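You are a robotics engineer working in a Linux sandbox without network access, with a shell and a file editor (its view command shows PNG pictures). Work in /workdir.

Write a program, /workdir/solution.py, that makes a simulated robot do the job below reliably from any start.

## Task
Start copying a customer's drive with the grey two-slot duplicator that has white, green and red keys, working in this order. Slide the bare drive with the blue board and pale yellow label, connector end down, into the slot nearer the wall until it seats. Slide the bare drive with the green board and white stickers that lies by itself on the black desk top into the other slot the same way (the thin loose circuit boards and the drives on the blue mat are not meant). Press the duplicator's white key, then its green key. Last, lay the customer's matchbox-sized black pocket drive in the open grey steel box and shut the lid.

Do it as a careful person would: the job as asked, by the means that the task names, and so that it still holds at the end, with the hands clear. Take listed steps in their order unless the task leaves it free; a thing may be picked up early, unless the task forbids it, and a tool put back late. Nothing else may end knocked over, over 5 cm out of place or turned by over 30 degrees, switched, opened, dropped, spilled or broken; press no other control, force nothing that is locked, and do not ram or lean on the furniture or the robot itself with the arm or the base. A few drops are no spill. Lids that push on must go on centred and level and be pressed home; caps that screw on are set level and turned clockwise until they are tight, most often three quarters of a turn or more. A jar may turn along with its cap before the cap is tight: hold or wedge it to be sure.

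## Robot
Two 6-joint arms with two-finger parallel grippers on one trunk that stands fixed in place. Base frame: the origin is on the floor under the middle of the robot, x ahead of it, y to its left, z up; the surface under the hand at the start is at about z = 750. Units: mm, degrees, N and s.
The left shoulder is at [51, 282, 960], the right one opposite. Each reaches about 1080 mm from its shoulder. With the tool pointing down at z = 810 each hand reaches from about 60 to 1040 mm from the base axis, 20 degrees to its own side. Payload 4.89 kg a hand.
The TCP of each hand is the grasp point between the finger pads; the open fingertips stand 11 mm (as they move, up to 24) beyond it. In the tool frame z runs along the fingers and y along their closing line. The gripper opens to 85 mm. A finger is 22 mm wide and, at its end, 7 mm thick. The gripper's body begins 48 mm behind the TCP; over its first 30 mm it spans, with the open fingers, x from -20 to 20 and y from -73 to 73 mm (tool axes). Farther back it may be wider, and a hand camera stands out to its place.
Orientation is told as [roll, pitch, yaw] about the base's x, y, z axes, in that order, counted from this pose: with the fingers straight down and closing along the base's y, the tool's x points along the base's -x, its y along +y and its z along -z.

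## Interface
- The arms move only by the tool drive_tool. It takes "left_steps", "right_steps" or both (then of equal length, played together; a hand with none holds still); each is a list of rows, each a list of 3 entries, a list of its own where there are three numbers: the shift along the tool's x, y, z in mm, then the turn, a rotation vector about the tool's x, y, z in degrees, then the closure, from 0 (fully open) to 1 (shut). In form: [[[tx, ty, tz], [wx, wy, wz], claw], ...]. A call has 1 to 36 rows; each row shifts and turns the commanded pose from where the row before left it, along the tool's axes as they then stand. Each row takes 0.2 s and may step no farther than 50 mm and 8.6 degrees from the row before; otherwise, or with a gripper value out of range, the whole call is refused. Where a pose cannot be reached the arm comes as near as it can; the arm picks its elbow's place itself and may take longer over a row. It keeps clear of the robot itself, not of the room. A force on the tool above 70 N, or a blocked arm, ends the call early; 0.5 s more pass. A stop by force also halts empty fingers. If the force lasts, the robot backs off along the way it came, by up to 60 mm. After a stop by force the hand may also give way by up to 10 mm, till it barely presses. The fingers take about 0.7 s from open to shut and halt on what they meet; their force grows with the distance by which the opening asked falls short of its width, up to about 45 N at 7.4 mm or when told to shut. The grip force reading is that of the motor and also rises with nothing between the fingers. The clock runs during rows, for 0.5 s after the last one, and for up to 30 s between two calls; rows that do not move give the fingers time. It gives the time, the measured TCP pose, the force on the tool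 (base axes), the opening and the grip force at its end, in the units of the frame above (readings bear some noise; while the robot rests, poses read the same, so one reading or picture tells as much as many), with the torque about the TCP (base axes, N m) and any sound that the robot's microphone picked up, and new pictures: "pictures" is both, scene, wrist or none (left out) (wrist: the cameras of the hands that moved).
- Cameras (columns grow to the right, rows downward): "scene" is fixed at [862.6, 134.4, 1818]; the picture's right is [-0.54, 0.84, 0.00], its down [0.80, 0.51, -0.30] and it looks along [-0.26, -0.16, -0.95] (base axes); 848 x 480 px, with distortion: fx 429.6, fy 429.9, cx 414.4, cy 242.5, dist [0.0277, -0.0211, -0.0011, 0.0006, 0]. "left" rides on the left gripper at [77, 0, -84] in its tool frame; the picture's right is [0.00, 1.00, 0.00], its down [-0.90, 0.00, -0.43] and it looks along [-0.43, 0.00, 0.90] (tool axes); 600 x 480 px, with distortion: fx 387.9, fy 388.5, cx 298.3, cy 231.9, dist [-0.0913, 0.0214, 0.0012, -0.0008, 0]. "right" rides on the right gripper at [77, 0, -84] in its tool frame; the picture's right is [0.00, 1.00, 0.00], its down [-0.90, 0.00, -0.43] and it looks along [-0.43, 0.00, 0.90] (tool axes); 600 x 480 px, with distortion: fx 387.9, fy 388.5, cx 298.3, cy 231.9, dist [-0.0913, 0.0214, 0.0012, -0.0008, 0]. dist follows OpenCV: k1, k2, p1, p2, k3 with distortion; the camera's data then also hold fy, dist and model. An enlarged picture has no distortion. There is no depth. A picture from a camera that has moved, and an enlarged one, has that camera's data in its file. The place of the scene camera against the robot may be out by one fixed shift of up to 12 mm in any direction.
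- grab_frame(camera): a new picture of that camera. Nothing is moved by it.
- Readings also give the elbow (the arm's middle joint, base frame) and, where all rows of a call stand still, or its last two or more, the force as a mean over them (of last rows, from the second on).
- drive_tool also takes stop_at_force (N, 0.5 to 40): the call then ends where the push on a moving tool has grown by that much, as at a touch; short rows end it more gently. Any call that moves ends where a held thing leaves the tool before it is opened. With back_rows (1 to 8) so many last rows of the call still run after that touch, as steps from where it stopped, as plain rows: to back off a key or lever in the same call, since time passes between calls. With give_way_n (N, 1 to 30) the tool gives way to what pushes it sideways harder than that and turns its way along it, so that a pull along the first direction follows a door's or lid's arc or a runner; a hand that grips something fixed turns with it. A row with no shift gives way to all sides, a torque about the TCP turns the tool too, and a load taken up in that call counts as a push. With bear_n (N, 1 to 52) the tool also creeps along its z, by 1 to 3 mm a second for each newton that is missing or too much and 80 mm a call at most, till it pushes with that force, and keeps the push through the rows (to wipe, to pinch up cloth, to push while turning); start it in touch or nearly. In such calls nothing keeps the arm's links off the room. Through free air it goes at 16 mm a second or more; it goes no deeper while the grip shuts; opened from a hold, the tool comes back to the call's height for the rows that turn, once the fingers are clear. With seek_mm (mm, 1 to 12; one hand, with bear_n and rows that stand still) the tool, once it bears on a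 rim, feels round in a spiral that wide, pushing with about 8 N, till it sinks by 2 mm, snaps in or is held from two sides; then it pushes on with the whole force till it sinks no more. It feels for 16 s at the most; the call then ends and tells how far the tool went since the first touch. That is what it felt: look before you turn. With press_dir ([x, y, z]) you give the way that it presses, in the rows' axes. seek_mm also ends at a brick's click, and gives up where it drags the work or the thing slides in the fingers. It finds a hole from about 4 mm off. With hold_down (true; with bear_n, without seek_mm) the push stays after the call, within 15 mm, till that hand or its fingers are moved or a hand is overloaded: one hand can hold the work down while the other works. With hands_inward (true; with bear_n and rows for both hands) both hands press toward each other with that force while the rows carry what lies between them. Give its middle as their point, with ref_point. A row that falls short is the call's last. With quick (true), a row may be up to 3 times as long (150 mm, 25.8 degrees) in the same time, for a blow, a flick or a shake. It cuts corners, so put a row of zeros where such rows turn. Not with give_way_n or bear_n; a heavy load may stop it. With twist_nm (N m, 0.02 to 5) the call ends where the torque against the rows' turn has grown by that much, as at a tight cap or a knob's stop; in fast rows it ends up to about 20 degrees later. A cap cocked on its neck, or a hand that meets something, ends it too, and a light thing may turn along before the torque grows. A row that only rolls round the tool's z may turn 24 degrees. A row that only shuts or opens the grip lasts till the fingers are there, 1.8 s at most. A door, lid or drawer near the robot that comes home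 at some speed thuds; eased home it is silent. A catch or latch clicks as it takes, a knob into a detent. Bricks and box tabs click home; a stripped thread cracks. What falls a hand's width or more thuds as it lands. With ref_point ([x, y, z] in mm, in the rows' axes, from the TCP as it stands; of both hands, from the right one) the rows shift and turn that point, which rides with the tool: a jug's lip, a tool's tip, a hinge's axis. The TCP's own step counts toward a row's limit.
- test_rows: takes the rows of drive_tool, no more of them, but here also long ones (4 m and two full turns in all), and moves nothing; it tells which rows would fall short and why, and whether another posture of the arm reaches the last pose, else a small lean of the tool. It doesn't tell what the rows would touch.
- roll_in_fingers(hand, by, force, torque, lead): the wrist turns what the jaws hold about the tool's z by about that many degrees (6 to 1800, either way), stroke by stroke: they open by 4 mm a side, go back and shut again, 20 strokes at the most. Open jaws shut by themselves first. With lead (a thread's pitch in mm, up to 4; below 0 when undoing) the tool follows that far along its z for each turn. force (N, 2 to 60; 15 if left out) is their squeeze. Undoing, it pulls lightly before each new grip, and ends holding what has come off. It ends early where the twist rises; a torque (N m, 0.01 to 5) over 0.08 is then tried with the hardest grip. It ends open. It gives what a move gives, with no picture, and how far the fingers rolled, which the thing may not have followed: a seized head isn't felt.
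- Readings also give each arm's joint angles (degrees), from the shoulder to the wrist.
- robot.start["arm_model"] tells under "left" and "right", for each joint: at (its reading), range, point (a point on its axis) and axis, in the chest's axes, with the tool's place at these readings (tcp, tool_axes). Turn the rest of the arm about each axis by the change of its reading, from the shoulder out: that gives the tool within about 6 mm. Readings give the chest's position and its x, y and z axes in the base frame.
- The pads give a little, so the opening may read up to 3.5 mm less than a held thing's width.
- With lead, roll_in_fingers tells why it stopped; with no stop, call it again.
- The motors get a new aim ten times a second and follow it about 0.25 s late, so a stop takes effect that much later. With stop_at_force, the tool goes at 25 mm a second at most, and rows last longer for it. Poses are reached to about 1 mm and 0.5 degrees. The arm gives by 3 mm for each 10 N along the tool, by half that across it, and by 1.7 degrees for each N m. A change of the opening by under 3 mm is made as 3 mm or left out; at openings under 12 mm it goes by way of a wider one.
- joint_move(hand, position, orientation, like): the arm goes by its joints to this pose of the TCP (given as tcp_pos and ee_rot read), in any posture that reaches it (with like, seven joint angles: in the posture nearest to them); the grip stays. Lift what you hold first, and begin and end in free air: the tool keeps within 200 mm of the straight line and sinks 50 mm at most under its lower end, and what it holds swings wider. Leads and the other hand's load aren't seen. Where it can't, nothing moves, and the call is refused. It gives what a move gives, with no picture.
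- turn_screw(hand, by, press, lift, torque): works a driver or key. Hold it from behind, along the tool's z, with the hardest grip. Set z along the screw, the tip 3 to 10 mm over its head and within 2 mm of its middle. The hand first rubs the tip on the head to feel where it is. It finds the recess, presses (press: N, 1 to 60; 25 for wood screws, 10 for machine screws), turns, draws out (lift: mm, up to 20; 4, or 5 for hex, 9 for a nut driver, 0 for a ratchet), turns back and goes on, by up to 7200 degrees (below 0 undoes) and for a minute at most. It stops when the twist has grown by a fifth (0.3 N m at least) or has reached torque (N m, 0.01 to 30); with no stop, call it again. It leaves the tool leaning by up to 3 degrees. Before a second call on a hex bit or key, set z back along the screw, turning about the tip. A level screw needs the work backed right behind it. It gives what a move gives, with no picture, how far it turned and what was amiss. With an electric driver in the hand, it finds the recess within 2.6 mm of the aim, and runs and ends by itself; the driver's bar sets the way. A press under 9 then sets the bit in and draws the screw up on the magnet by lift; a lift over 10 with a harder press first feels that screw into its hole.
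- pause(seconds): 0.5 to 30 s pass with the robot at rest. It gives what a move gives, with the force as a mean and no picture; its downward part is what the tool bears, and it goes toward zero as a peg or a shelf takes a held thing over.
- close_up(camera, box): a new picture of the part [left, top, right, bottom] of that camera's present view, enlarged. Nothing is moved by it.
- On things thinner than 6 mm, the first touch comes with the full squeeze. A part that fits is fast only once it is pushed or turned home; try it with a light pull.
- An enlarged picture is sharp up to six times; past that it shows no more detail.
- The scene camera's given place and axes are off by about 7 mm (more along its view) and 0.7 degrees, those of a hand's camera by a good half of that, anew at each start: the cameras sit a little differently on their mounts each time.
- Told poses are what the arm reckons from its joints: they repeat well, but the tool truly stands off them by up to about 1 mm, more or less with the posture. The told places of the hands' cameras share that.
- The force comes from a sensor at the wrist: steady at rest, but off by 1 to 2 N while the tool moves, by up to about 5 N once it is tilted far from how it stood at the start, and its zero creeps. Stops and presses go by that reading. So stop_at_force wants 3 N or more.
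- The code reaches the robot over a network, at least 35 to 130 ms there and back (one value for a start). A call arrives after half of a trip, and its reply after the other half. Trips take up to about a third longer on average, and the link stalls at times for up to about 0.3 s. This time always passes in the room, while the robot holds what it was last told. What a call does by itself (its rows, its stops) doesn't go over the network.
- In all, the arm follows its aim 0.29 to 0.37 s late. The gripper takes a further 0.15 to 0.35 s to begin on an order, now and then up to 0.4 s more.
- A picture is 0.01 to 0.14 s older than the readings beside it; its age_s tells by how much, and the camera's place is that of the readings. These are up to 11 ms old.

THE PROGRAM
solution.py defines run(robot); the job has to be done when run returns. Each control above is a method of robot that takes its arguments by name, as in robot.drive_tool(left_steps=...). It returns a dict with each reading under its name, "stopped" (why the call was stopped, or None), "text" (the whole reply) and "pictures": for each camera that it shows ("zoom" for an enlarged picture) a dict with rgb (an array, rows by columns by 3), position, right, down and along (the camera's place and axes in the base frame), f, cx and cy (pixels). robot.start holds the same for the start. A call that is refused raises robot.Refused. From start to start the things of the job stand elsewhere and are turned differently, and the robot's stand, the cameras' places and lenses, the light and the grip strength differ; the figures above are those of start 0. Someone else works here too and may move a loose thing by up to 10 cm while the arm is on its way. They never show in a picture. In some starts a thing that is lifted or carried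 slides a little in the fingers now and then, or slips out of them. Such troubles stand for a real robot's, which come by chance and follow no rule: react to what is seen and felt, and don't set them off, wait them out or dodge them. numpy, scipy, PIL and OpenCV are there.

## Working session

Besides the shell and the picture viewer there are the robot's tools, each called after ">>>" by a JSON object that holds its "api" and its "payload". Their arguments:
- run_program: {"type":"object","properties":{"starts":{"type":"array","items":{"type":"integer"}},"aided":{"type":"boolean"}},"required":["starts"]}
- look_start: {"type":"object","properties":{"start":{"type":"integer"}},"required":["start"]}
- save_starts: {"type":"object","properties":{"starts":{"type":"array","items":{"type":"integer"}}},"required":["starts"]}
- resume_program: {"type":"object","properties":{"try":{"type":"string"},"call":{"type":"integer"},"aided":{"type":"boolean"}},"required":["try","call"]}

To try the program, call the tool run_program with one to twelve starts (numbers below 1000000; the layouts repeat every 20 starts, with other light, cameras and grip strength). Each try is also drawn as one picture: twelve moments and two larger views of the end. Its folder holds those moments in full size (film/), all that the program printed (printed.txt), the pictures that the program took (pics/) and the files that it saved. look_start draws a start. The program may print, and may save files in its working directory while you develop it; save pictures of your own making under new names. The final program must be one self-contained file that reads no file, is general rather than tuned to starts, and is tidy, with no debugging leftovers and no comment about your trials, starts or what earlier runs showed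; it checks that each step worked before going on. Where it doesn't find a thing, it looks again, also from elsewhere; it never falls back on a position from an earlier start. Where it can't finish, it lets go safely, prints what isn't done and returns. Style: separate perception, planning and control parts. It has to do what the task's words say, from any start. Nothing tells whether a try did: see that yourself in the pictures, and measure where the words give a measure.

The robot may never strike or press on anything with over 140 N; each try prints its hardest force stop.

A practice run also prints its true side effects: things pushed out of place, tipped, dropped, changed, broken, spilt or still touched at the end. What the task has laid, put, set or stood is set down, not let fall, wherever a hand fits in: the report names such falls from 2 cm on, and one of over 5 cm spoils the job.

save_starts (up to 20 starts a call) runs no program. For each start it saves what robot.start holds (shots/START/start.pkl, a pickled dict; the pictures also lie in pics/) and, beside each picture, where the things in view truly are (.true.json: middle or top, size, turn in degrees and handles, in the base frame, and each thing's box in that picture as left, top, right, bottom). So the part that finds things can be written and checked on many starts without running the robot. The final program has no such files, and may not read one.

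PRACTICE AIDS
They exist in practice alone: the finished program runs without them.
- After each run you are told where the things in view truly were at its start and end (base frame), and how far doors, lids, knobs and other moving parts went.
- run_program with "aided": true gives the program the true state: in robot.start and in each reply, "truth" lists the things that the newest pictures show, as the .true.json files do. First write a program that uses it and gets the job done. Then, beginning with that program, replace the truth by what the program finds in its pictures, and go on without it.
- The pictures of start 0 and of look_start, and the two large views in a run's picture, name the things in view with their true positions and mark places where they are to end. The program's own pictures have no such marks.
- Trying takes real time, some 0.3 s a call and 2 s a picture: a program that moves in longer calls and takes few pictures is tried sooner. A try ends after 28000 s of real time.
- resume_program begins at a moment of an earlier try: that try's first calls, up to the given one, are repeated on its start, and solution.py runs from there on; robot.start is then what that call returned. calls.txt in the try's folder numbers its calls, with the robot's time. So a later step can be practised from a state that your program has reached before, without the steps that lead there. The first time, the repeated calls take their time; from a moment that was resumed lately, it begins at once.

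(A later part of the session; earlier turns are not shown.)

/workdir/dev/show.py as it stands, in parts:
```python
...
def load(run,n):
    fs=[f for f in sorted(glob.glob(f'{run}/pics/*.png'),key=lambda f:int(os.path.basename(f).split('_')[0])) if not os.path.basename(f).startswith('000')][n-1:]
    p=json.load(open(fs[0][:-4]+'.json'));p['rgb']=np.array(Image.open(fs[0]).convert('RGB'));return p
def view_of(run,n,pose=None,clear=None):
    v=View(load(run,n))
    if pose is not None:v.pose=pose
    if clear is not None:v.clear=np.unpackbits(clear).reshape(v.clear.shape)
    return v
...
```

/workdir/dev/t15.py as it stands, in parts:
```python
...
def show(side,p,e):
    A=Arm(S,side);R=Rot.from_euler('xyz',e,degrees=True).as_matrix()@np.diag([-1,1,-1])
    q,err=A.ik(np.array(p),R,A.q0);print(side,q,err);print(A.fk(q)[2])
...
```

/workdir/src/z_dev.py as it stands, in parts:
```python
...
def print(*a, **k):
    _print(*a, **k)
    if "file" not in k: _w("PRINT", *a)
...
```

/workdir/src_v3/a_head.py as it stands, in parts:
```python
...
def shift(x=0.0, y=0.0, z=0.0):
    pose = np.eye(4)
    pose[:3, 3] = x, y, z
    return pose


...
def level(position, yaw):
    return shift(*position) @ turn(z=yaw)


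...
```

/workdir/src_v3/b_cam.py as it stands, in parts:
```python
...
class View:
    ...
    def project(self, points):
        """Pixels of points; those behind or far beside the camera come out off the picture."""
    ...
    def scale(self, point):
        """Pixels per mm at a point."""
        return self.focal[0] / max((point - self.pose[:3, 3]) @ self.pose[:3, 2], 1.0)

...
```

```bash
cd /workdir; cat src/f_hand.py
```

```text
# ======================================================================================
# Control
# ======================================================================================

class Setback(Exception):
    """Something did not go as planned; the step can be tried anew."""


class NoWay(Setback):
    """The hand lacks the reach or the room for what was planned."""


class HemmedIn(Setback):
    """The fingers met something before they were in place."""


class Desk:
    """What is known of the things on the desk."""

    def __init__(self):
        self.last_seen = {}
        self.left_at = {}  # For the things that have been handled: where they left the fingers.

    def __getitem__(self, shape):
        return self.last_seen[shape]

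    @property
    def duplicator(self):
        """The duplicator's pose at its true height rather than at the height at which it appeared."""
        return laid_flat(DUPLICATOR, self[DUPLICATOR])

    def note(self, shape, pose):
        """Only a thing that has been handled can be anything but flat on the desk."""
        flat = shape not in self.left_at or lies_flat(shape, pose)
        self.last_seen[shape] = laid_flat(shape, pose) if flat else pose

    def relocate_duplicator(self, pose):
        """Note that the duplicator has moved, and with it what stands in it."""
        change = pose @ np.linalg.inv(self.duplicator)
        self.last_seen = {shape: change @ old if old[2, 3] > pose[2, 3] - 5 else old
                          for shape, old in self.last_seen.items()}

    def obstacles(self, apart_from=None):
        return [part for shape, pose in self.last_seen.items() if shape is not apart_from
                for part in obstacles_of(shape, pose)]


class Hand:
    """One arm with its gripper and camera."""
    ROWS_PER_CALL = 36
    SQUEEZE = 10.0  # Enough for the full grip, while the fingers cannot snap shut on something that slips out.

    def __init__(self, robot, side, desk):
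        self.robot, self.side, self.desk = robot, side, desk
        self.outward = 1 if side == "left" else -1
        self.reading = robot.start
        self.asked_gap = min(self.gap, FULL_GAP)
        self.mount = np.zeros(6)
        self.load = self.load_width = None
        self.trail = []  # The poses since the load was gripped.
        self.dead_ends = []  # The poses at which the arm met something.

    @property
    def pose(self):
        pose = shift(*self.reading[f"{self.side}_tcp_pos"])
        pose[:3, :3] = Rotation.from_euler("xyz", self.reading[f"{self.side}_ee_rot"], degrees=True).as_matrix()
        return pose @ POINTING_DOWN

    @property
    def gap(self):
        return self.reading[f"{self.side}_finger_gap"]

    # Moving

    def steps(self, poses):
        steps = [step_between(start, end) for start, end in zip(poses, poses[1:])]
        closure = float(1 - self.asked_gap / FULL_GAP)
        return {f"{self.side}_steps": [[step[:3].tolist(), step[3:].tolist(), closure] for step in steps]}

    def passed(self, poses):
        """Those of the poses that the hand has come through."""
        return poses[:np.argmin([np.hypot(*apart(self.pose, pose)) for pose in poses]) + 1]

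    def play(self, poses, **options):
        """Run through the poses. Tells whether the hand met something; raises if its load slips."""
        while len(poses) > 1:
            part = poses[:self.ROWS_PER_CALL + 1]
            self.reading = self.robot.drive_tool(**self.steps(part), **options)
            stop, passed = self.reading["stopped"] or "", self.passed(part)
            if self.load:
                self.trail += passed[1:]
                if "left the tool" in stop or abs(self.gap - self.load_width) > 5:
                    self.give_up_load()
            if "left the tool" in stop:  # Empty fingers that spring back from the desk feel like that too.
                poses = course(self.pose, poses[min(len(passed), len(poses) - 1):], 45.0, 8.2)
            elif stop or "leant on" in self.reading["text"]:
                return True
            else:
                poses = poses[self.ROWS_PER_CALL:]
        return False

    def give_up_load(self):
        """Get the fingers clear of a load that has slipped. If they have caught it anew, they set it down first."""
        load, self.load = self.load, None
        self.desk.left_at[load.shape] = (self.trail[-3:][0] @ load.pose)[:2, 3]  # The arm stops two rows late.
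        self.hold_still(4)
        if self.gap > self.asked_gap + 3:
            self.feel(at_height(self.pose, DESK), force=6)
        self.let_go()
        raise Setback(f"the {load.shape.name} slipped out of the fingers")

    def hold_still(self, rows, **options):
        self.play([self.pose] * (rows + 1), **options)

    def move(self, *goals, stride=40.0, long_way=False):
        """Go through free air, more slowly with a load. If the arm does not get there, it goes back."""
        stride, angle = (min(stride, 25.0), 6.0) if self.load else (stride, 8.0)
        poses = course(self.pose, goals, stride, angle, long_way)
        if self.play(poses) or apart(self.pose, goals[-1])[0] > 8:
            self.dead_ends.append(self.pose)
            self.play(course(self.pose, self.passed(poses)[::-1], stride + 1, angle + 0.5))
            raise Setback(f"the {self.side} arm did not get through")

    def feel(self, *goals, force, stride=5.0):
        """Go until the push on the tool has grown by force, and tell whether it did."""
        return self.play(course(self.pose, goals, stride, 2.0), stop_at_force=force)

    def reaches(self, goals, long_way=False):
        try:
            answer = self.robot.test_rows(**self.steps(course(self.pose, goals, 400.0, 60.0, long_way)))
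        except self.robot.Refused:
            return False
        return "every row is in reach" in answer

    def set_out(self, plans, upto=None):
        """Go through the goals, up to a given one, of the first plan that has room and is in reach; give that plan."""
        room = Room(self.desk.obstacles(), self.outward, self.gap, self.load)
        dead_ends = [end for end in self.dead_ends if not is_near(end, self.pose, 40, 15)]
        for plan in plans:
            for long_way in (False, True) if room.lets_pass([self.pose, *plan.goals]) else ():
                poses = course(self.pose, plan.goals, 15.0, 10.0, long_way)
                if (room.lets_pass(poses) and not any(is_near(pose, end, 20, 8) for end in dead_ends for pose in poses)
                        and self.reaches([*plan.goals, *plan.further], long_way)):
                    self.move(*plan.goals[:upto], long_way=long_way)
                    return plan
        raise NoWay(f"the {self.side} hand has no way to its goal")

    def go_to_any(self, poses):
        self.set_out(Plan([pose]) for pose in poses)

    def rise(self, height=TRAVEL_HEIGHT):
        """Go straight up; toward the robot or back along the fingers as well if that cannot be done."""
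        if self.pose[2, 3] < height - 5:
            above = at_height(self.pose, height)
            try:
                self.go_to_any([above, shift(-100) @ above, at_height(self.pose @ shift(z=-150), height)])
            except NoWay:
                self.feel(above, force=10)

    def park(self):
        self.rise()
        self.go_to_any(shift(420, 420 * self.outward, height) @ tool_axes() for height in (1120, 1060))

    # Looking

    def look(self):
        self.hold_still(1, pictures="wrist")
        return self.view()

    def view(self):
        """The picture just taken, with the fingers left out."""
        view = View(self.reading["pictures"][self.side], self.mount)
        for body in finger_bodies(self.gap):
            view.hide(carry(self.pose, body))
        return view

    def calibrate(self):
        """Look at the desk from several sides to learn how the camera really sits on the hand."""
        views = []
        for back in (0, 70):
            for x, y, yaw, tilt, roll in CALIBRATION_LOOKS:
                post = overlook((x - back, y * self.outward, DESK), tool_axes(yaw * self.outward, tilt, roll))
                with suppress(NoWay):
                    self.go_to_any([post])
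                    views.append(self.look())
            mount = calibrate_mount(views)
            if mount is not None:
                self.mount = mount
                return
        raise Setback(f"the {self.side} camera could not be calibrated")

    def survey(self, place, yaw=None, height=TRAVEL_HEIGHT):
        """A view of a place on the desk: aslant toward a yaw, or else as steep as is handy."""
        self.rise()
        tilt = np.interp(place[0], [350, 600, 800, 1050], [-15, 0, 0, 18]) if yaw is None else 18
        posts = (overlook((*place, DESK), tool_axes(yaw or 0, tilt + more), height) for more in (0, 12, -12, 24))
        self.set_out(Plan([at_height(post, TRAVEL_HEIGHT), post]) for post in posts)
        return self.look()

    def see_load(self, view):
        """Note how the held drive sits in the fingers, and leave it out of the view."""
        shape = self.load.shape
        pose = locate_drive_near(view, shape, slipped_poses(self.pose, self.load))
        if pose is None:
            raise Setback(f"the {shape.name} does not sit in the fingers as it should")
        self.load = Load(shape, np.linalg.inv(self.pose) @ pose)
        view.hide(carry(pose, 1.03 * shape.corners))

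    # Handling things

    def open_to(self, gap):
        self.load, self.asked_gap = None, gap
        self.hold_still(3)

    def touch_down(self, goal, early=5.0):
        """Sink until the tool touches about at the goal."""
        if self.feel(raised(goal, early + 3), force=6):
            raise HemmedIn(f"something is in the way of the {self.side} hand")
        if not self.feel(raised(goal, -10), force=4, stride=1.0):
            raise Setback(f"the {self.side} hand did not touch where it should")

    def grip(self, shape, grip):
        """Bring the open fingers to both sides of a thing and shut them. Beside a flat one they feel for the desk."""
        pose = self.desk[shape]
        shut = grasp(shape, pose, grip, shape.width)
        if lies_flat(shape, pose):
            self.touch_down(grasp(shape, pose, grip, self.gap))
            above = self.pose[2, 3] - grasp(shape, pose, grip, self.gap)[2, 3]
            if above > 4:
                raise HemmedIn(f"the fingers did not get down beside the {shape.name}")
            self.move(raised(shut, above + 3))
            self.move(raised(shut, above + 0.7))
        elif self.feel(shut @ shift(z=-45), shut @ shift(z=-1.5), force=5, stride=3.0):
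            self.move(self.pose @ shift(z=-30), stride=10.0)
            raise HemmedIn(f"the fingers did not get in beside the {shape.name}")
        self.asked_gap = shape.width - self.SQUEEZE
        self.hold_still(5)
        caught = self.gap
        if abs(caught - shape.width) > 4:
            self.let_go()
            raise Setback(f"the fingers closed to {caught:.0f} mm, not on the {shape.name}")
        self.load, self.load_width, self.trail = Load(shape, np.linalg.inv(self.pose) @ pose), caught, [self.pose]
        self.desk.left_at[shape] = self.desk.last_seen.pop(shape)[:2, 3]

    def let_go(self):
        """Open just wide enough and draw back along the fingers."""
        if self.load:
            shape, pose = self.load.shape, self.pose @ self.load.pose
            self.desk.left_at[shape] = pose[:2, 3]
            self.desk.note(shape, pose)
        self.open_to(min(max(self.gap, self.asked_gap + self.SQUEEZE) + 14, FULL_GAP))
        self.move(self.pose @ shift(z=-45), stride=10.0)

    def set_down(self, pose):
        """Lower the load to this pose, and let go once it bears there."""
        self.touch_down(holding(self.load, pose), early=12.0)
        self.let_go()

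    def put_back(self):
        """Take the load back the way it came, a little higher in case it has slid, and set it down where it was."""
        origin = self.trail[0]
        self.move(*(raised(pose, 15) for pose in self.trail[::-1]))
        self.feel(origin, raised(origin, -6), force=10, stride=2.0)
        self.let_go()

    def drag(self, touch, end):
        """Set the shut fingertips lightly on a thing and slide it along."""
        self.touch_down(touch, early=45.0)
        self.hold_still(6, bear_n=6)
        self.play(course(self.pose, [at_height(end, self.pose[2, 3])], 3.0, 2.0), bear_n=6)
        self.move(raised(self.pose, 30), stride=10.0)
```

```bash
cd /workdir; cat src/g_job.py
```

```text
class Scout:
    """Points the cameras at things and notes on the desk where they are."""
    SCENE_TILES = ((950, 0), (700, 0), (420, -40))
    SWEEP = ((800, -60), (800, 140), (1000, 50), (600, -120), (600, 120), (400, -120), (400, 100))

    def __init__(self, robot, desk):
        self.robot, self.desk = robot, desk

    def overview(self, shapes):
        """The rough poses of those of the things that the scene camera sees."""
        whole = View(self.robot.start["pictures"]["scene"])
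        found = {}
        for tile in self.SCENE_TILES:
            missing = [shape for shape in shapes if shape not in found]
            if missing:
                middle = np.array([*tile, DESK])
                pixel, radius = whole.project(middle), 250 * whole.scale(middle)
                box = np.clip([pixel - radius, pixel + radius], 0, whole.rgb.shape[1::-1]).astype(int)
                view = View(self.robot.close_up(camera="scene", box=box.ravel().tolist())["pictures"]["zoom"])
                poses = {shape: locate(view, shape, tile, 270, FROM_AFAR) for shape in missing}
                found.update({shape: pose for shape, pose in poses.items() if pose is not None})
        return found

    def leads(self, hand, shape):
        """Places to look for a thing, the likeliest first. Where it fell is viewed from all sides, and closely."""
        if shape in self.desk.last_seen:
            yield [self.desk[shape][:2, 3]]
        if shape in self.desk.left_at:
            place, height = self.desk.left_at[shape], min(TRAVEL_HEIGHT, DESK + 2.7 * shape.length)
            yield [place]
            yield from ([place, yaw, height] for yaw in (0, 60, -60, 120, -120, 180))
        hand.park()
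        yield from ([pose[:2, 3]] for pose in self.overview([shape]).values())
        yield from ([place] for place in self.SWEEP)

    def find(self, hand, shape):
        search = locate_fallen if shape in self.desk.left_at else locate
        for place, *slant in self.leads(hand, shape):
            with suppress(NoWay):
                pose = search(hand.survey(place, *slant), shape, place, 190)
                if pose is not None:
                    self.desk.note(shape, pose)
                    return
        if shape.back and shape in self.desk.last_seen:
            self.desk.left_at[shape] = self.desk.last_seen.pop(shape)[:2, 3]
        raise Setback(f"the {shape.name} was not found")

    def find_again(self, view, shape):
        """Note the exact pose of a loose thing that should still be where it was last seen."""
        pose, _ = confirm(view, shape, self.desk[shape], ANYHOW if shape in self.desk.left_at else ON_DESK, True)
        if pose is None:
            raise Setback(f"the {shape.name} is no longer where it was")
        self.desk.note(shape, pose)

    def see_duplicator(self, view):
        """Note the duplicator's pose as it appears in a view in which drives may hide parts of it."""
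        top = DESK + DUPLICATOR.height
        for shape in self.desk.last_seen.keys() & {OLD_DRIVE, NEW_DRIVE}:
            corners = carry(self.desk[shape], 1.05 * shape.corners)
            if corners[:, 2].max() > top:
                view.hide(np.maximum(corners, [-np.inf, -np.inf, top]))
        pose, _ = confirm(view, DUPLICATOR, self.desk[DUPLICATOR], (20, 20, 4, 0.3, 0.3, 10), expected=True)
        if pose is None:
            raise Setback("the duplicator is no longer where it was")
        self.desk.last_seen[DUPLICATOR] = level(pose[:3, 3], yaw_of(pose))

    def inspect_duplicator(self, hand):
        """A close view of the duplicator's top and front. A drive that has gone astray may hide too much of it."""
        for attempt in range(3):
            if attempt == 2 or DUPLICATOR not in self.desk.last_seen:
                self.find(hand, DUPLICATOR)
            duplicator = self.desk[DUPLICATOR]
            post = viewpoint(carry(duplicator, (-15, 0, 5)), tool_axes(yaw_of(duplicator), 28), 220)
            hand.rise(post[2, 3])
            hand.set_out(Plan([at_height(post, height), post])
                         for height in (max(post[2, 3], hand.pose[2, 3]), TRAVEL_HEIGHT))
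            with suppress(Setback):
                self.see_duplicator(hand.look())
                return hand.view()
            pose = locate(hand.view(), DUPLICATOR, duplicator[:2, 3], 120, expected=True)
            if pose is not None and not is_near(pose, duplicator, 4, 3):
                self.desk.relocate_duplicator(pose)
            elif self.desk.left_at:
                return hand.view()
        raise Setback("the duplicator cannot be made out")

    def look_into_slots(self, hand, shape):
        """The slot in which a drive stands and how far above its seat, or None and 0."""
        view = self.inspect_duplicator(hand)
        duplicator = self.desk[DUPLICATOR]
        for slot in (NEAR_SLOT, FAR_SLOT) if shape in self.desk.left_at else ():
            view.hide(carry(duplicator, block((-52, slot - 6), (-75, 75), (-DUPLICATOR.height, 1))))
            guesses = [drive_in_slot(duplicator, slot, height) for height in np.arange(-SLOT_DEPTH, 0, 3.0)]
            pose = locate_drive_near(view, shape, guesses)
            if pose is not None and any(is_near(pose, guess, 6, 8) for guess in guesses):
                standoff = pose[2, 3] - guesses[0][2, 3]
                self.desk.note(shape, raised(guesses[0], standoff))
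                return slot, standoff
        return None, 0.0

    def look_at_box(self, hand):
        """A view of the whole box and its lid from above."""
        hand.rise()
        hand.go_to_any(sorted(box_lookouts(self.desk[BOX]), key=lambda post: apart(post, hand.pose)[1]))
        return hand.look()

    def inspect_box(self, hand):
        """A view of the open box from above, and the angle of its lid."""
        for attempt in range(3):
            if attempt == 2 or BOX not in self.desk.last_seen:
                self.find(hand, BOX)
            view, before = self.look_at_box(hand), self.desk[BOX]
            box = locate(view, BOX, before[:2, 3], 120, expected=True)
            if box is not None:
                self.desk.note(BOX, box)
                angle = lid_angle(view, box)
                if angle is not None and is_near(box, before, 25, 15):
                    return view, angle
        raise Setback("the open box cannot be made out")

    def sees_box_shut(self, hand):
        return locate(self.look_at_box(hand), SHUT_BOX, self.desk[BOX][:2, 3], 120) is not None


class Job:
    """The steps of the task. Each one looks afresh, checks its result, and may be called again after a setback."""
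    ATTEMPTS = 8

    def __init__(self, robot):
        self.robot, self.desk = robot, Desk()
        self.scout = Scout(robot, self.desk)
        self.left, self.right = Hand(robot, "left", self.desk), Hand(robot, "right", self.desk)

    # Picking things up

    def take(self, hand, shape, plans):
        """Lift a thing by the first of these plans that can be followed, and give the onward poses of that plan."""
        hand.open_to(OPEN_GAPS[shape])
        grip, onward = hand.set_out(plans, upto=2).choice
        self.scout.find_again(hand.look(), shape)
        if lies_flat(shape, self.desk[shape]):
            hand.move(backed_off(grasp(shape, self.desk[shape], grip, OPEN_GAPS[shape]), 35))
            self.scout.find_again(hand.look(), shape)
        try:
            hand.grip(shape, grip)
        except HemmedIn:
            self.drag_free(hand, shape)
            raise
        hand.move(raised(hand.pose, 12), stride=6.0)
        return onward

    def drag_free(self, hand, shape):
        """Slide a thing that the fingers cannot get at a little way toward the clear place before the duplicator."""
        self.scout.find(hand, shape)
        hand.open_to(0)
        pose, clearing = self.desk[shape], staging_place(self.desk[DUPLICATOR])
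        plan = hand.set_out(drag_plans(shape, pose, clearing, self.desk.obstacles(apart_from=shape)))
        hand.drag(*plan.further)

    def swing_drive(self, first, *later):
        """Bring the drive that was just lifted low over the desk to above the first pose, and see how it sits."""
        hand = self.left
        further = [holding(hand.load, pose) for pose in later]
        hand.set_out(Plan(route, further) for lift in DRIVE_LIFTS
                     for route in low_routes(hand.load, hand.pose, [first], lift))
        hand.see_load(hand.look())

    def rearrange(self, shape):
        """Set a drive that cannot be taken straight to its slot down in a handier way."""
        hand, pose, obstacles = self.left, self.desk[shape], self.desk.obstacles(apart_from=shape)

        def has_room(place, grip):
            load = gripped(shape, grip)
            return Room(obstacles, hand.outward, OPEN_GAPS[shape], load).admits(holding(load, place))

        plans = (plan for place in better_places(self.desk.duplicator, pose) for grip in ALL_GRIPS
                 if has_room(place, grip) for plan in grip_plans(shape, pose, grip, [place, place]))
        try:
            onward = self.take(hand, shape, plans)
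        except NoWay:
            self.drag_free(hand, shape)
            raise
        self.swing_drive(*onward)
        hand.set_down(onward[0])
        hand.rise()

    # The drives

    def fetch_drive(self, shape, slot):
        """Take a drive from the desk, turn it, stand it upright and bring it over its slot."""
        hand = self.left
        self.scout.find(hand, shape)
        for _ in range(5):
            plans = (plan for grip in SLOT_GRIPS for plan in
                     grip_plans(shape, self.desk[shape], grip, way_into_slot(self.desk[DUPLICATOR], slot, grip)))
            try:
                onward = self.take(hand, shape, plans)
            except NoWay:
                self.rearrange(shape)
            else:
                self.swing_drive(*onward)
                hand.move(*(holding(hand.load, pose) for pose in onward[1:3]))
                return
        raise Setback(f"the {shape.name} cannot be taken")

    def regrip(self, shape):
        """Take hold of a drive that stands in a slot."""
        hand = self.left
        hand.open_to(OPEN_GAPS[shape])
        plans = (plan for grip in SLOT_GRIPS for plan in grip_plans(shape, self.desk[shape], grip))
        grip, _ = hand.set_out(plans, upto=2).choice
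        hand.grip(shape, grip)

    def enter_slot(self, slot):
        """Line the held drive up with the slot by sight and lower its end into it."""
        hand = self.left

        def tool(height, ahead=0.0, aside=0.0):
            return holding(hand.load, drive_in_slot(self.desk[DUPLICATOR] @ shift(y=aside), slot + ahead, height))

        def line_up():
            for _ in range(3):
                view = hand.look()
                hand.see_load(view)
                self.scout.see_duplicator(view)
                if is_near(at_height(hand.pose, tool(0)[2, 3]), tool(0), 3, 2):
                    break
                hand.move(tool(12), stride=10.0)

        for miss in ((0, 0), (0, 0), (1.5, 0), (-1.5, 0), (0, 1.5), (0, -1.5), (3, 0), (-3, 0)):
            line_up()
            hand.move(tool(7, *miss))
            hand.move(tool(4, *miss))
            if not hand.feel(tool(-10, *miss), force=4, stride=1.0):
                return
            hand.move(raised(hand.pose, 12), stride=4.0)
        raise Setback(f"the {hand.load.shape.name} does not enter its slot")

    def push_home(self, slot):
        """Push the held drive straight down until it bears, and let go of it."""
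        hand = self.left
        seat = at_height(hand.pose, holding(hand.load, drive_in_slot(self.desk[DUPLICATOR], slot, -SLOT_DEPTH))[2, 3])
        if hand.pose[2, 3] < seat[2, 3] + 8 or not hand.feel(raised(seat, 6), force=10, stride=2.0):
            hand.feel(raised(seat, -18), force=12, stride=1.0)
        hand.let_go()

    def load_drive(self, shape, slot):
        hand = self.left
        found, standoff = self.scout.look_into_slots(hand, shape)
        if found == slot and standoff < 2:
            return
        if found is None:
            self.fetch_drive(shape, slot)
        else:
            self.regrip(shape)
        if found not in (None, slot):
            hand.move(*(holding(hand.load, drive_in_slot(self.desk[DUPLICATOR], place, 16)) for place in (found, slot)),
                      stride=4.0)
        if found != slot:
            self.enter_slot(slot)
        self.push_home(slot)
        found, standoff = self.scout.look_into_slots(hand, shape)
        if found != slot or standoff >= 2:
            raise Setback(f"the {shape.name} is not seated")

    # The keys

    def press_key(self, key, before, after):
        """Press a key if the display reads as it should before, and see that it then reads as it should after."""
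        hand = self.left
        view = self.scout.inspect_duplicator(hand)
        if read_display(view, self.desk[DUPLICATOR]) == before:
            hand.open_to(0)
            hand.move(raised(key_touch(self.desk.duplicator, key), 35))
            self.scout.see_duplicator(hand.look())
            touch = key_touch(self.desk.duplicator, key)
            hand.move(raised(touch, 8), stride=10.0)
            hand.feel(raised(touch, -10), force=6, stride=1.0)
            hand.move(raised(touch, 25), stride=10.0)
            view = self.scout.inspect_duplicator(hand)
        word = read_display(view, self.desk[DUPLICATOR])
        if word not in after:
            raise Setback(f"the display reads {word or 'no known word'}")

    # The box

    def pocket_drive_is_stowed(self):
        view, _ = self.scout.inspect_box(self.right)
        return POCKET_DRIVE in self.desk.left_at and holds_pocket_drive(view, self.desk[BOX])

    def stow_pocket_drive(self):
        hand = self.right
        if self.pocket_drive_is_stowed():
            return
        self.scout.find(hand, POCKET_DRIVE)
        pose, box = self.desk[POCKET_DRIVE], self.desk[BOX]
        try:
            self.take(hand, POCKET_DRIVE, (plan for grip in ALL_GRIPS for plan in grip_plans(POCKET_DRIVE, pose, grip)))
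        except NoWay:
            self.drag_free(hand, POCKET_DRIVE)
            raise
        laid = hand.set_out(box_plans(hand.load, hand.pose, box), upto=-1).choice
        if has_moved(hand.look(), BOX, box):
            raise Setback("the box is no longer where it was")
        hand.set_down(laid)
        if not self.pocket_drive_is_stowed():
            raise Setback("the pocket drive is not in the box")

    def shut_lid(self):
        hand = self.right
        if self.scout.sees_box_shut(hand):
            return
        _, angle = self.scout.inspect_box(hand)
        hand.open_to(LID_GAP)
        first, *arc, last, free, clear = hand.set_out(lid_plans(self.desk[BOX], angle)).further
        hand.move(first @ shift(z=-32))
        if has_moved(hand.look(), BOX, self.desk[BOX]):
            raise Setback("the box is no longer where it was")
        if hand.feel(first, force=4, stride=2.0) or hand.feel(*arc, force=10):
            hand.move(hand.pose @ shift(z=-50), stride=10.0)
            raise Setback("the fingers met something at the lid")
        hand.move(last, stride=1.5)
        hand.move(free, stride=0.8)
        hand.move(clear, stride=10.0)
        if not self.scout.sees_box_shut(hand):
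            raise Setback("the lid is not shut")

    # The whole

    def prepare(self):
        self.right.park()
        self.left.park()
        self.desk.last_seen.update(self.scout.overview([DUPLICATOR, OLD_DRIVE, NEW_DRIVE, POCKET_DRIVE, BOX]))
        self.left.calibrate()

    def change_hands(self):
        self.left.park()
        self.right.calibrate()

    def free_hands(self):
        """Put back what is still held, or else set it down where it is, and get the hands up."""
        for hand in (self.left, self.right):
            with suppress(Setback, self.robot.Refused):
                if hand.load:
                    hand.put_back()
            with suppress(Setback, self.robot.Refused):
                if hand.load:
                    hand.feel(at_height(hand.pose, DESK), force=6)
                    hand.let_go()
                hand.rise()

    def achieve(self, name, step):
        """Try a step until it has worked, and tell whether it did."""
        for hand in (self.left, self.right):
            hand.dead_ends.clear()
        for _ in range(self.ATTEMPTS):
            try:
                step()
                return True
            except (Setback, self.robot.Refused) as setback:
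                print(f"Setback while trying to {name}: {setback}")
                self.free_hands()
        return False

    def withdraw(self):
        for hand in (self.left, self.right):
            with suppress(Setback, self.robot.Refused):
                hand.park()


def run(robot):
    job = Job(robot)
    steps = [("look over the desk", job.prepare),
             ("seat the blue drive in the far slot", lambda: job.load_drive(OLD_DRIVE, FAR_SLOT)),
             ("seat the green drive in the near slot", lambda: job.load_drive(NEW_DRIVE, NEAR_SLOT)),
             ("press the white key", lambda: job.press_key(WHITE_KEY, "STANDBY", ["READY"])),
             ("press the green key", lambda: job.press_key(GREEN_KEY, "READY", ["CLONING", "CLONED"])),
             ("change hands", job.change_hands),
             ("lay the pocket drive in the box", job.stow_pocket_drive),
             ("shut the lid", job.shut_lid)]
    while steps and job.achieve(*steps[0]):
        steps.pop(0)
    job.withdraw()
    print("Not done: " + "; ".join(name for name, _ in steps) if steps else "All steps are done.")
```

```bash
cd /workdir; cat src/z_dev.py; echo ------; cat dev/show.py; echo -----; cat dev/crop.py; echo -----; cat dev/monkey2.py; echo ----; cat dev/monkey.py; echo ----; cat dev/collect.py
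```

```text
# ---- development logging (not part of the final program)
import pickle, traceback, sys, os, time, random
np.set_printoptions(precision=1, suppress=True, linewidth=220)
_LOG = open("log.txt", "w")
_S = dict(n=0, p=0, truth={}, pics=[], drop=None)
def _w(*a): print(*a, file=_LOG, flush=True)
def _stack():
    fr = sys._getframe(); names = []; hand = None
    while fr:
        if isinstance(fr.f_locals.get("self"), Hand) and hand is None: hand = fr.f_locals["self"]
        if fr.f_code.co_name not in ("_stack", "call", "call1", "play", "hold_still", "run", "_run", "<lambda>", "wrap", "<module>", "_run_code", "achieve", "go_to_any", "_run_module_as_main"): names.append(fr.f_code.co_name)
        fr = fr.f_back
    return names, hand
class _Robot:
    def __init__(s, r):
        s.r = r; s.start = r.start; s.Refused = r.Refused; s.note(r.start)
        if "scene" not in s.start["pictures"]: s.start = dict(s.start, pictures=s.grab_frame(camera="scene")["pictures"])
    def note(s, r):
        for t in r.get("truth") or []: _S["truth"][t["name"] + ("" if "centre" in t else "_top")] = t
    def __getattr__(s, name):
        def call1(**kw):
            _S["n"] += 1
            r = getattr(s.r, name)(**kw); s.note(r)
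            if r.get("pictures"): _S["p"] += 1
            if name == "drive_tool":
                k = "left" if "left_steps" in kw else "right"
                ex = [x for x in r["text"].split("\n") if not x.startswith(("left_", "right_", "chest", "t:", "stopped", "truth", "hardest", "stops so")) and "joints allow" not in x and "picture" not in x]
                names, _ = _stack()
                if "look" not in names[:2] or r["stopped"]: _w(f"#{_S['n']} t{r['t']:.0f} {k[0]} {'<'.join(names[:3])} n{len(kw[k+'_steps'])}", np.array(r[k + "_tcp_pos"]), np.array(r[k + "_ee_rot"]), "F", np.array(r.get(k + "_mean force", r[k + "_ft_force"])),
                   "gap", r[k + "_finger_gap"], r[k + "_grip_force"], ("STOP " + r["stopped"][8:60]) if r["stopped"] else "", *[x[:90] for x in ex])
            elif name == "test_rows" and "every row is in reach" not in r: _w(f"#{_S['n']} test", r["text"][28:110])
            return r
        def call(**kw):
            d = _S["drop"]
            if d and name == "drive_tool":
                names, hand = _stack(); key = hand.side + "_steps"
                if hand.load and hand.load.shape is d[0] and d[1] in names[:3] and "look" not in names and len(kw[key]) >= d[3]:
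                    _S["drop"] = _S["more"].pop(0) if _S.get("more") else None
                    k = max(1, int(d[2] * len(kw[key])) if d[2] > 0 else len(kw[key]) + d[2]); z = [0., 0., 0.]
                    k = min(k, 30); opened = max(0., 1 - (hand.gap + 7) / FULL_GAP)
                    later = [[a, b, opened] for a, b, _ in kw[key][k:k + 4]]; later += [[z, z, opened]] * (2 - len(later))
                    _w("DROP", d[0].name, d[1], k, "of", len(kw[key]))
                    r = call1(**{key: kw[key][:k] + later + [[z, z, kw[key][0][2]]] * 1})
                    return dict(r, stopped="stopped: the held thing left the tool")
            return call1(**kw)
        return call
def _truth(shape):
    T = _S["truth"]
    try:
        if shape in (OLD_DRIVE, NEW_DRIVE):
            t = T["old customer drive" if shape is OLD_DRIVE else "new blank drive"]
            return level([*t["centre"][:2], 759.5], t["yaw"] - 90) if t["tilt"] < 3 and t["centre"][2] < 757 else (t["centre"], t["yaw"], t["tilt"])
        if shape is POCKET_DRIVE:
            t = T["small pocket drive"]; return level([*t["centre"][:2], t["centre"][2] + 5], t["yaw"] + 90) @ shift(-4) if t["tilt"] < 3 else (t["centre"], t["yaw"], t["tilt"])
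        if shape is DUPLICATOR:
            t = T["duplicator's target bay_top"]; return level([*t["top"][:2], 808], t["yaw"] + 90) @ shift(6)
        if shape is BOX:
            t = T["steel drive box_top"]; return level([*t["top"][:2], 780.5], t["yaw"] + 90) @ shift(-7)
    except KeyError: return None
_confirm = confirm
def confirm(view, shape, guess, freedom=ON_DESK, expected=False):
    pose, score = _confirm(view, shape, guess, freedom, expected)
    if pose is not None or sys._getframe(1).f_code.co_name not in ("<genexpr>", "search"):
        face, over = shape.face_toward(view, guess)
        f = fit(view, face.edges, fit(view, face.edges, guess @ over, freedom, 5.).pose, freedom, 2.); T = _truth(shape); P = f.pose @ over
        _w("   ", f"p{_S['p']}", face.name, "OK" if pose is not None else "NO", f"like {likeness(view, face, f.pose):.2f} sup {f.support:.2f} shown {f.shown:.2f}",
           *(("err", step_between(T, P)) if isinstance(T, np.ndarray) else ("mid", carry(P, (0, 0, -4.75)), "X", P[:3, 0] * 57.3, "Z", P[:3, 2] * 57.3, "true", T)))
        _S["pics"].append((_S["p"], face.name, guess, f.pose, np.packbits(view.clear), view.pose))
    return pose, score
def _logged(name):
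    f = globals()[name]
    def wrap(*a, **k):
        r = f(*a, **k); _w("    ", name, "->", r); return r
    globals()[name] = wrap
for _n in ("calibrate_mount", "lid_angle", "read_display", "holds_pocket_drive", "has_moved"): _logged(_n)
_see_load = Hand.see_load
def see_load(self, view):
    before = self.load.pose; _see_load(self, view); _w("     slid", step_between(before, self.load.pose))
Hand.see_load = see_load
_survey = Hand.survey
def survey(self, place, *a):
    v = _survey(self, place, *a); _S.setdefault("surveys", []).append((_S["p"], np.array(place), np.packbits(v.clear), v.pose, dict(_S["truth"]))); return v
Hand.survey = survey
_take = Hand.grip
def _grip(self, shape, grip):
    _w("    ", shape.name, grip); return _take(self, shape, grip)
Hand.grip = _grip
_print = print
def print(*a, **k):
    _print(*a, **k)
    if "file" not in k: _w("PRINT", *a)
_run = run
def run(robot):
    try: _run(_Robot(robot))
    except Exception: _w(traceback.format_exc()); _print(traceback.format_exc()[-600:])
    pickle.dump(_S["pics"], open("fits.pkl", "wb")); pickle.dump(_S.get("surveys", []), open("surveys.pkl", "wb"))
------
# show.py run n1 n2 ... : pictures of these calls with the fitted edges
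exec(open('dev/ev.py').read())
import json,os
from PIL import Image
def load(run,n):
    fs=[f for f in sorted(glob.glob(f'{run}/pics/*.png'),key=lambda f:int(os.path.basename(f).split('_')[0])) if not os.path.basename(f).startswith('000')][n-1:]
    p=json.load(open(fs[0][:-4]+'.json'));p['rgb']=np.array(Image.open(fs[0]).convert('RGB'));return p
def view_of(run,n,pose=None,clear=None):
    v=View(load(run,n))
    if pose is not None:v.pose=pose
    if clear is not None:v.clear=np.unpackbits(clear).reshape(v.clear.shape)
    return v
SH={s.name:s for s in(OLD_DRIVE,NEW_DRIVE,POCKET_DRIVE,DUPLICATOR,BOX,COVER,POCKET_BACK,SHUT_BOX)}
if __name__=='__main__':
    run=glob.glob('runs/'+sys.argv[1]+'*')[0];F=pickle.load(open(run+'/fits.pkl','rb'));ims=[]
    for n in map(int,sys.argv[2:]):
        im=load(run,n)['rgb'].copy()
        for m,name,g,p,c,vp in F:
            if m==n:
                v=view_of(run,n,vp,c);im=draw(v,SH[name].edges,p,im)
                im[(v.clear-cv2.erode(v.clear,np.ones((3,3))))>0]=255,255,0
        cv2.putText(im,str(n),(5,20),0,.7,(255,255,0),2);ims.append(cv2.resize(im,(600,480)) if im.shape[1]!=600 else im)
    c=min(3,len(ims));ims+=[ims[0]*0]*(-len(ims)%c)
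    cv2.imwrite('pics/a.png',np.vstack([np.hstack(ims[i:i+c]) for i in range(0,len(ims),c)])[...,::-1])
-----
# crop.py run:n:x,y,z ... : enlarged crops round a point (no marks)
exec(open('dev/show.py').read().split("if __name__")[0])
ims=[]
for a in sys.argv[1:]:
    r,n,*p=a.split(':');run=glob.glob('runs/'+r+'*')[0];v=view_of(run,int(n))
    P=np.array(list(map(float,p[0].split(','))));u=v.project(P);h=(float(p[1]) if len(p)>1 else 55)*v.scale(P)
    M=np.array([[150/h,0,150-150/h*u[0]],[0,150/h,150-150/h*u[1]]]);im=cv2.warpAffine(v.rgb,M,(300,300),flags=cv2.INTER_CUBIC)
    cv2.putText(im,r[-3:]+':'+n,(3,15),0,.5,(255,255,0),1);ims.append(im)
c=min(6,len(ims));ims+=[ims[0]*0]*(-len(ims)%c)
cv2.imwrite('pics/a.png',np.vstack([np.hstack(ims[i:i+c]) for i in range(0,len(ims),c)])[...,::-1])
-----

def _run(robot):
    rnd = random.Random(str(robot.start["left_tcp_pos"]) + str(robot.start["pictures"]["scene"]["position"]))
    ph = "stow_pocket_drive"
    drops = [(POCKET_DRIVE, ph, rnd.uniform(0.12, 0.4), 6), (POCKET_DRIVE, ph, rnd.uniform(0.1, 0.5), 6), (POCKET_DRIVE, ph, rnd.choice([-5, -6]), 6), (POCKET_DRIVE, ph, -4, 6)]
    _S["drop"], _S["more"] = drops[0], drops[1:]
    job = Job(robot)
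    def prep():
        job.right.park(); job.left.park()
        job.desk.last_seen.update(job.scout.overview([DUPLICATOR, OLD_DRIVE, NEW_DRIVE, POCKET_DRIVE, BOX])); job.right.calibrate()
    job.achieve("prep", prep)
    Scout.SWEEP = Scout.SWEEP[:1]
    job.ATTEMPTS = 1; lost = 0
    for i in range(10):
        if job.achieve("stow", job.stow_pocket_drive): print("stowed"); break
        lost += "not found" in open("log.txt").read().split("PRINT")[-1]
        if lost: break
----

def _run(robot):
    rnd = random.Random(str(robot.start["left_tcp_pos"]) + str(robot.start["pictures"]["scene"]["position"]))
    shape = rnd.choice([OLD_DRIVE, NEW_DRIVE])
    phase = rnd.choice(["fetch_drive"] * 4 + ["enter_slot"] * 2 + ["swing_drive"])
    _S["drop"] = (shape, phase, rnd.uniform(0.7 if phase == "swing_drive" else 0.2, 1.0), 1 if phase == "enter_slot" else 8)
    print("monkey", shape.name, phase, round(_S["drop"][2], 2))
    job = Job(robot)
    steps = [("look", job.prepare), ("blue", lambda: job.load_drive(OLD_DRIVE, FAR_SLOT)), ("green", lambda: job.load_drive(NEW_DRIVE, NEAR_SLOT))][:2 if shape is OLD_DRIVE else 3]
    job.ATTEMPTS = 5
    while steps and job.achieve(*steps[0]): steps.pop(0)
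    print("left", [s[0] for s in steps], read_display(job.scout.inspect_duplicator(job.left), job.desk[DUPLICATOR]))
----

def _run(robot):
    rnd = random.Random(str(robot.start["left_tcp_pos"]) + str(robot.start["pictures"]["scene"]["position"]))
    job = Job(robot); h = job.right; D = []
    job.right.park(); job.left.park()
    job.desk.last_seen.update(job.scout.overview([DUPLICATOR, OLD_DRIVE, NEW_DRIVE, POCKET_DRIVE, BOX])); h.calibrate()
    job.scout.inspect_box(h); box = job.desk[BOX]
    dy = round((job.desk[OLD_DRIVE][1, 3] - 50) / 50) * 50
    T = lambda: _S["truth"]["small pocket drive"]
    def rec(kind, v):
        D.append(dict(p=_S["p"], kind=kind, clear=np.packbits(v.clear), pose=v.pose, T=dict(T()), box=box)); pickle.dump(D, open("data.pkl", "wb"))
    def true_pose():
        t = T(); return level([*t["centre"][:2], t["centre"][2] + 5], t["yaw"] + 90)
    place = np.array([854, -140 + dy])
    spots = [(745, -62 + dy), (735, -85 + dy), (590, -135 + dy), (660, -130 + dy), (690, -110 + dy), (780, -120 + dy), (720, -70 + dy), (530, -100 + dy), (610, -110 + dy)]
    rnd.shuffle(spots)
    for spot in spots:
        try:
            h.open_to(46); rec("survey", h.survey(place))
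            t = T(); place = np.array(t["centre"][:2]) + [rnd.uniform(-25, 25), rnd.uniform(-25, 25)]
            for yaw in rnd.sample([0, 60, -60, 120, -120], 2):
                with suppress(NoWay): rec("slant", h.survey(place, yaw, 883))
            print("lies", t["centre"], t["yaw"], t["tilt"], t["foot_top_z"])
            for _ in range(3):
                t = T()
                if not 25 < t["tilt"] < 155: break
                h.rise(); h.open_to(0); top = touching(level([*t["centre"][:2], t["foot_top_z"][1]], 0), 0)
                h.go_to_any([raised(top, 100)]); h.move(raised(top, 50))
                a = np.radians(rnd.uniform(0, 360)); h.drag(top, shift(30 * np.cos(a), 30 * np.sin(a)) @ top)
                h.open_to(46); rec("survey", h.survey(place)); print("toppled", T()["centre"], T()["yaw"], T()["tilt"])
            pose = true_pose()
            job.desk.last_seen.pop(POCKET_DRIVE, None); h.rise()
            tools = sorted((grasp(POCKET_DRIVE, pose, Grip(0, r, False), 46) for r in (0, 180)), key=lambda g: apart(g, shift(*g[:3, 3]) @ tool_axes())[1])
            g = h.set_out(Plan([at_height(backed_off(g, 110), 1000), backed_off(g, 110)], [g], g) for g in tools).choice
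            rec("post", h.look()); h.move(backed_off(g, 35)); rec("close", h.look())
            g = shift(*(true_pose() - pose)[:3, 3]) @ g
            h.move(raised(g, 25)); h.move(raised(g, 3.5), stride=8); h.open_to(20); h.hold_still(2)
            h.move(raised(h.pose, 70))
            mode = rnd.choice(["flat", "pitch", "pitch", "roll", "roll"])
            yaw = rnd.uniform(-50, 50)
            axes = {"flat": tool_axes(yaw), "pitch": tool_axes(yaw, 62), "roll": tool_axes(yaw) @ turn(x=rnd.choice([-1, 1]) * rnd.uniform(45, 60))}[mode]
            z = {"flat": 800, "pitch": 840, "roll": 825}[mode]
            h.move(at_height(h.pose, 900)); h.go_to_any([shift(*spot, 900) @ a @ shift(z=-15) for a in (axes, tool_axes())]); h.move(raised(h.pose, z - 900))
            h.open_to(50); h.hold_still(3); place = np.array(spot); h.rise()
        except Setback as e:
            print("skip", e); h.rise()
```

```bash
cd /workdir; cat dev/ev.py | head -30; cat > dev/pd.py <<'EOF'
exec(open('dev/show.py').read().split("if __name__")[0])
def dataset():
    out=[]
    for run in sorted(glob.glob('runs/029_*')):
        if not os.path.exists(run+'/data.pkl'): continue
        for d in pickle.load(open(run+'/data.pkl','rb')):
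            d['run']=run; out.append(d)
    return out
def tpose(t):
    return level([*t["centre"][:2], t["centre"][2]+5], t["yaw"]+90)@shift(-4)
def crop(v,P,half=40,size=150):
    u=v.project(np.array(P,float));h=half*v.scale(np.array(P,float));s=size/2
    M=np.array([[s/h,0,s-s/h*u[0]],[0,s/h,s-s/h*u[1]]]);return cv2.warpAffine(v.rgb,M,(size,size),flags=cv2.INTER_CUBIC)
def mont(ims,c,name='pics/a.png'):
    ims=ims+[ims[0]*0]*(-len(ims)%c)
    cv2.imwrite(name,np.vstack([np.hstack(ims[i:i+c]) for i in range(0,len(ims),c)])[...,::-1])
EOF
cat > dev/t22.py <<'EOF'
exec(open('dev/pd.py').read())
D=dataset();print(len(D))
import collections
print(collections.Counter((d['run'][-3:],d['kind'],round(d['T']['tilt'],-1)) for d in D))
ims=[]
for i,d in enumerate(D):
    if d['kind'] in('survey',):
        v=view_of(d['run'],d['p'],d['pose'],d['clear']);im=crop(v,d['T']['centre']);cv2.putText(im,f"{i}",(2,12),0,.45,(255,255,0),1);ims.append(im)
mont(ims,10)
EOF
python dev/t22.py
```

```text
import pickle,sys,time,glob
exec(''.join(open(f).read() for f in sorted(glob.glob('src/[a-d]_*.py'))))
def rgb(l):return (cv2.cvtColor(l,cv2.COLOR_Lab2RGB)*255).astype(np.uint8)
def truth(T,shape):
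    if shape in(OLD_DRIVE,NEW_DRIVE):
        t=T['old customer drive' if shape is OLD_DRIVE else 'new blank drive'];return level([*t['centre'][:2],759.5],t['yaw']-90)
    if shape is POCKET_DRIVE:
        t=T['small pocket drive'];return level([*t['centre'][:2],760],t['yaw']+90)@shift(-4)
    if shape is DUPLICATOR:
        t=T["duplicator's target bay"];return level([*t['top'][:2],808],t['yaw']+90)@shift(6)
    if shape is BOX:
        t=T['steel drive box'];return level([*t['top'][:2],784],t['yaw']+90)@shift(-7)
def draw(view,edges,pose,im=None,col=(255,0,255)):
    im=view.rgb.copy() if im is None else im
    for u in view.project(carry(pose,edges.points)):cv2.circle(im,(int(u[0]*16),int(u[1]*16)),10,col,-1,cv2.LINE_AA,4)
    return im
np.set_printoptions(precision=1,suppress=True,linewidth=200)
263
Counter({('223', 'slant', 180): 16, ('225', 'slant', 0): 16, ('222', 'slant', 0): 15, ('224', 'slant', 0): 15, ('226', 'slant', 0): 14, ('228', 'slant', 0): 13, ('222', 'survey', 0): 8, ('222', 'post', 0): 8, ('222', 'close', 0): 8, ('223', 'survey', 180): 8, ('223', 'post', 180): 8, ('223', 'close', 180): 8, ('224', 'survey', 0): 8, ('224', 'post', 0): 8, ('224', 'close', 0): 8, ('225', 'survey', 0): 8, ('225', 'post', 0): 8, ('225', 'close', 0): 8, ('226', 'survey', 0): 8, ('226', 'post', 0): 8, ('226', 'close', 0): 8, ('228', 'survey', 0): 8, ('228', 'post', 0): 8, ('228', 'close', 0): 8, ('222', 'slant', 10): 2, ('223', 'slant', 0): 2, ('224', 'slant', 180): 2, ('225', 'slant', 10): 2, ('226', 'slant', 10): 2, ('228', 'slant', 10): 2, ('222', 'survey', 10): 1, ('222', 'post', 10): 1, ('222', 'close', 10): 1, ('223', 'survey', 0): 1, ('223', 'post', 0): 1, ('223', 'close', 0): 1, ('224', 'survey', 180): 1, ('224', 'post', 180): 1, ('224', 'close', 180): 1, ('225', 'survey',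 10): 1, ('225', 'post', 10): 1, ('225', 'close', 10): 1, ('226', 'survey', 10): 1, ('226', 'post', 10): 1, ('226', 'close', 10): 1, ('228', 'survey', 10): 1, ('228', 'post', 10): 1, ('228', 'close', 10): 1})
```

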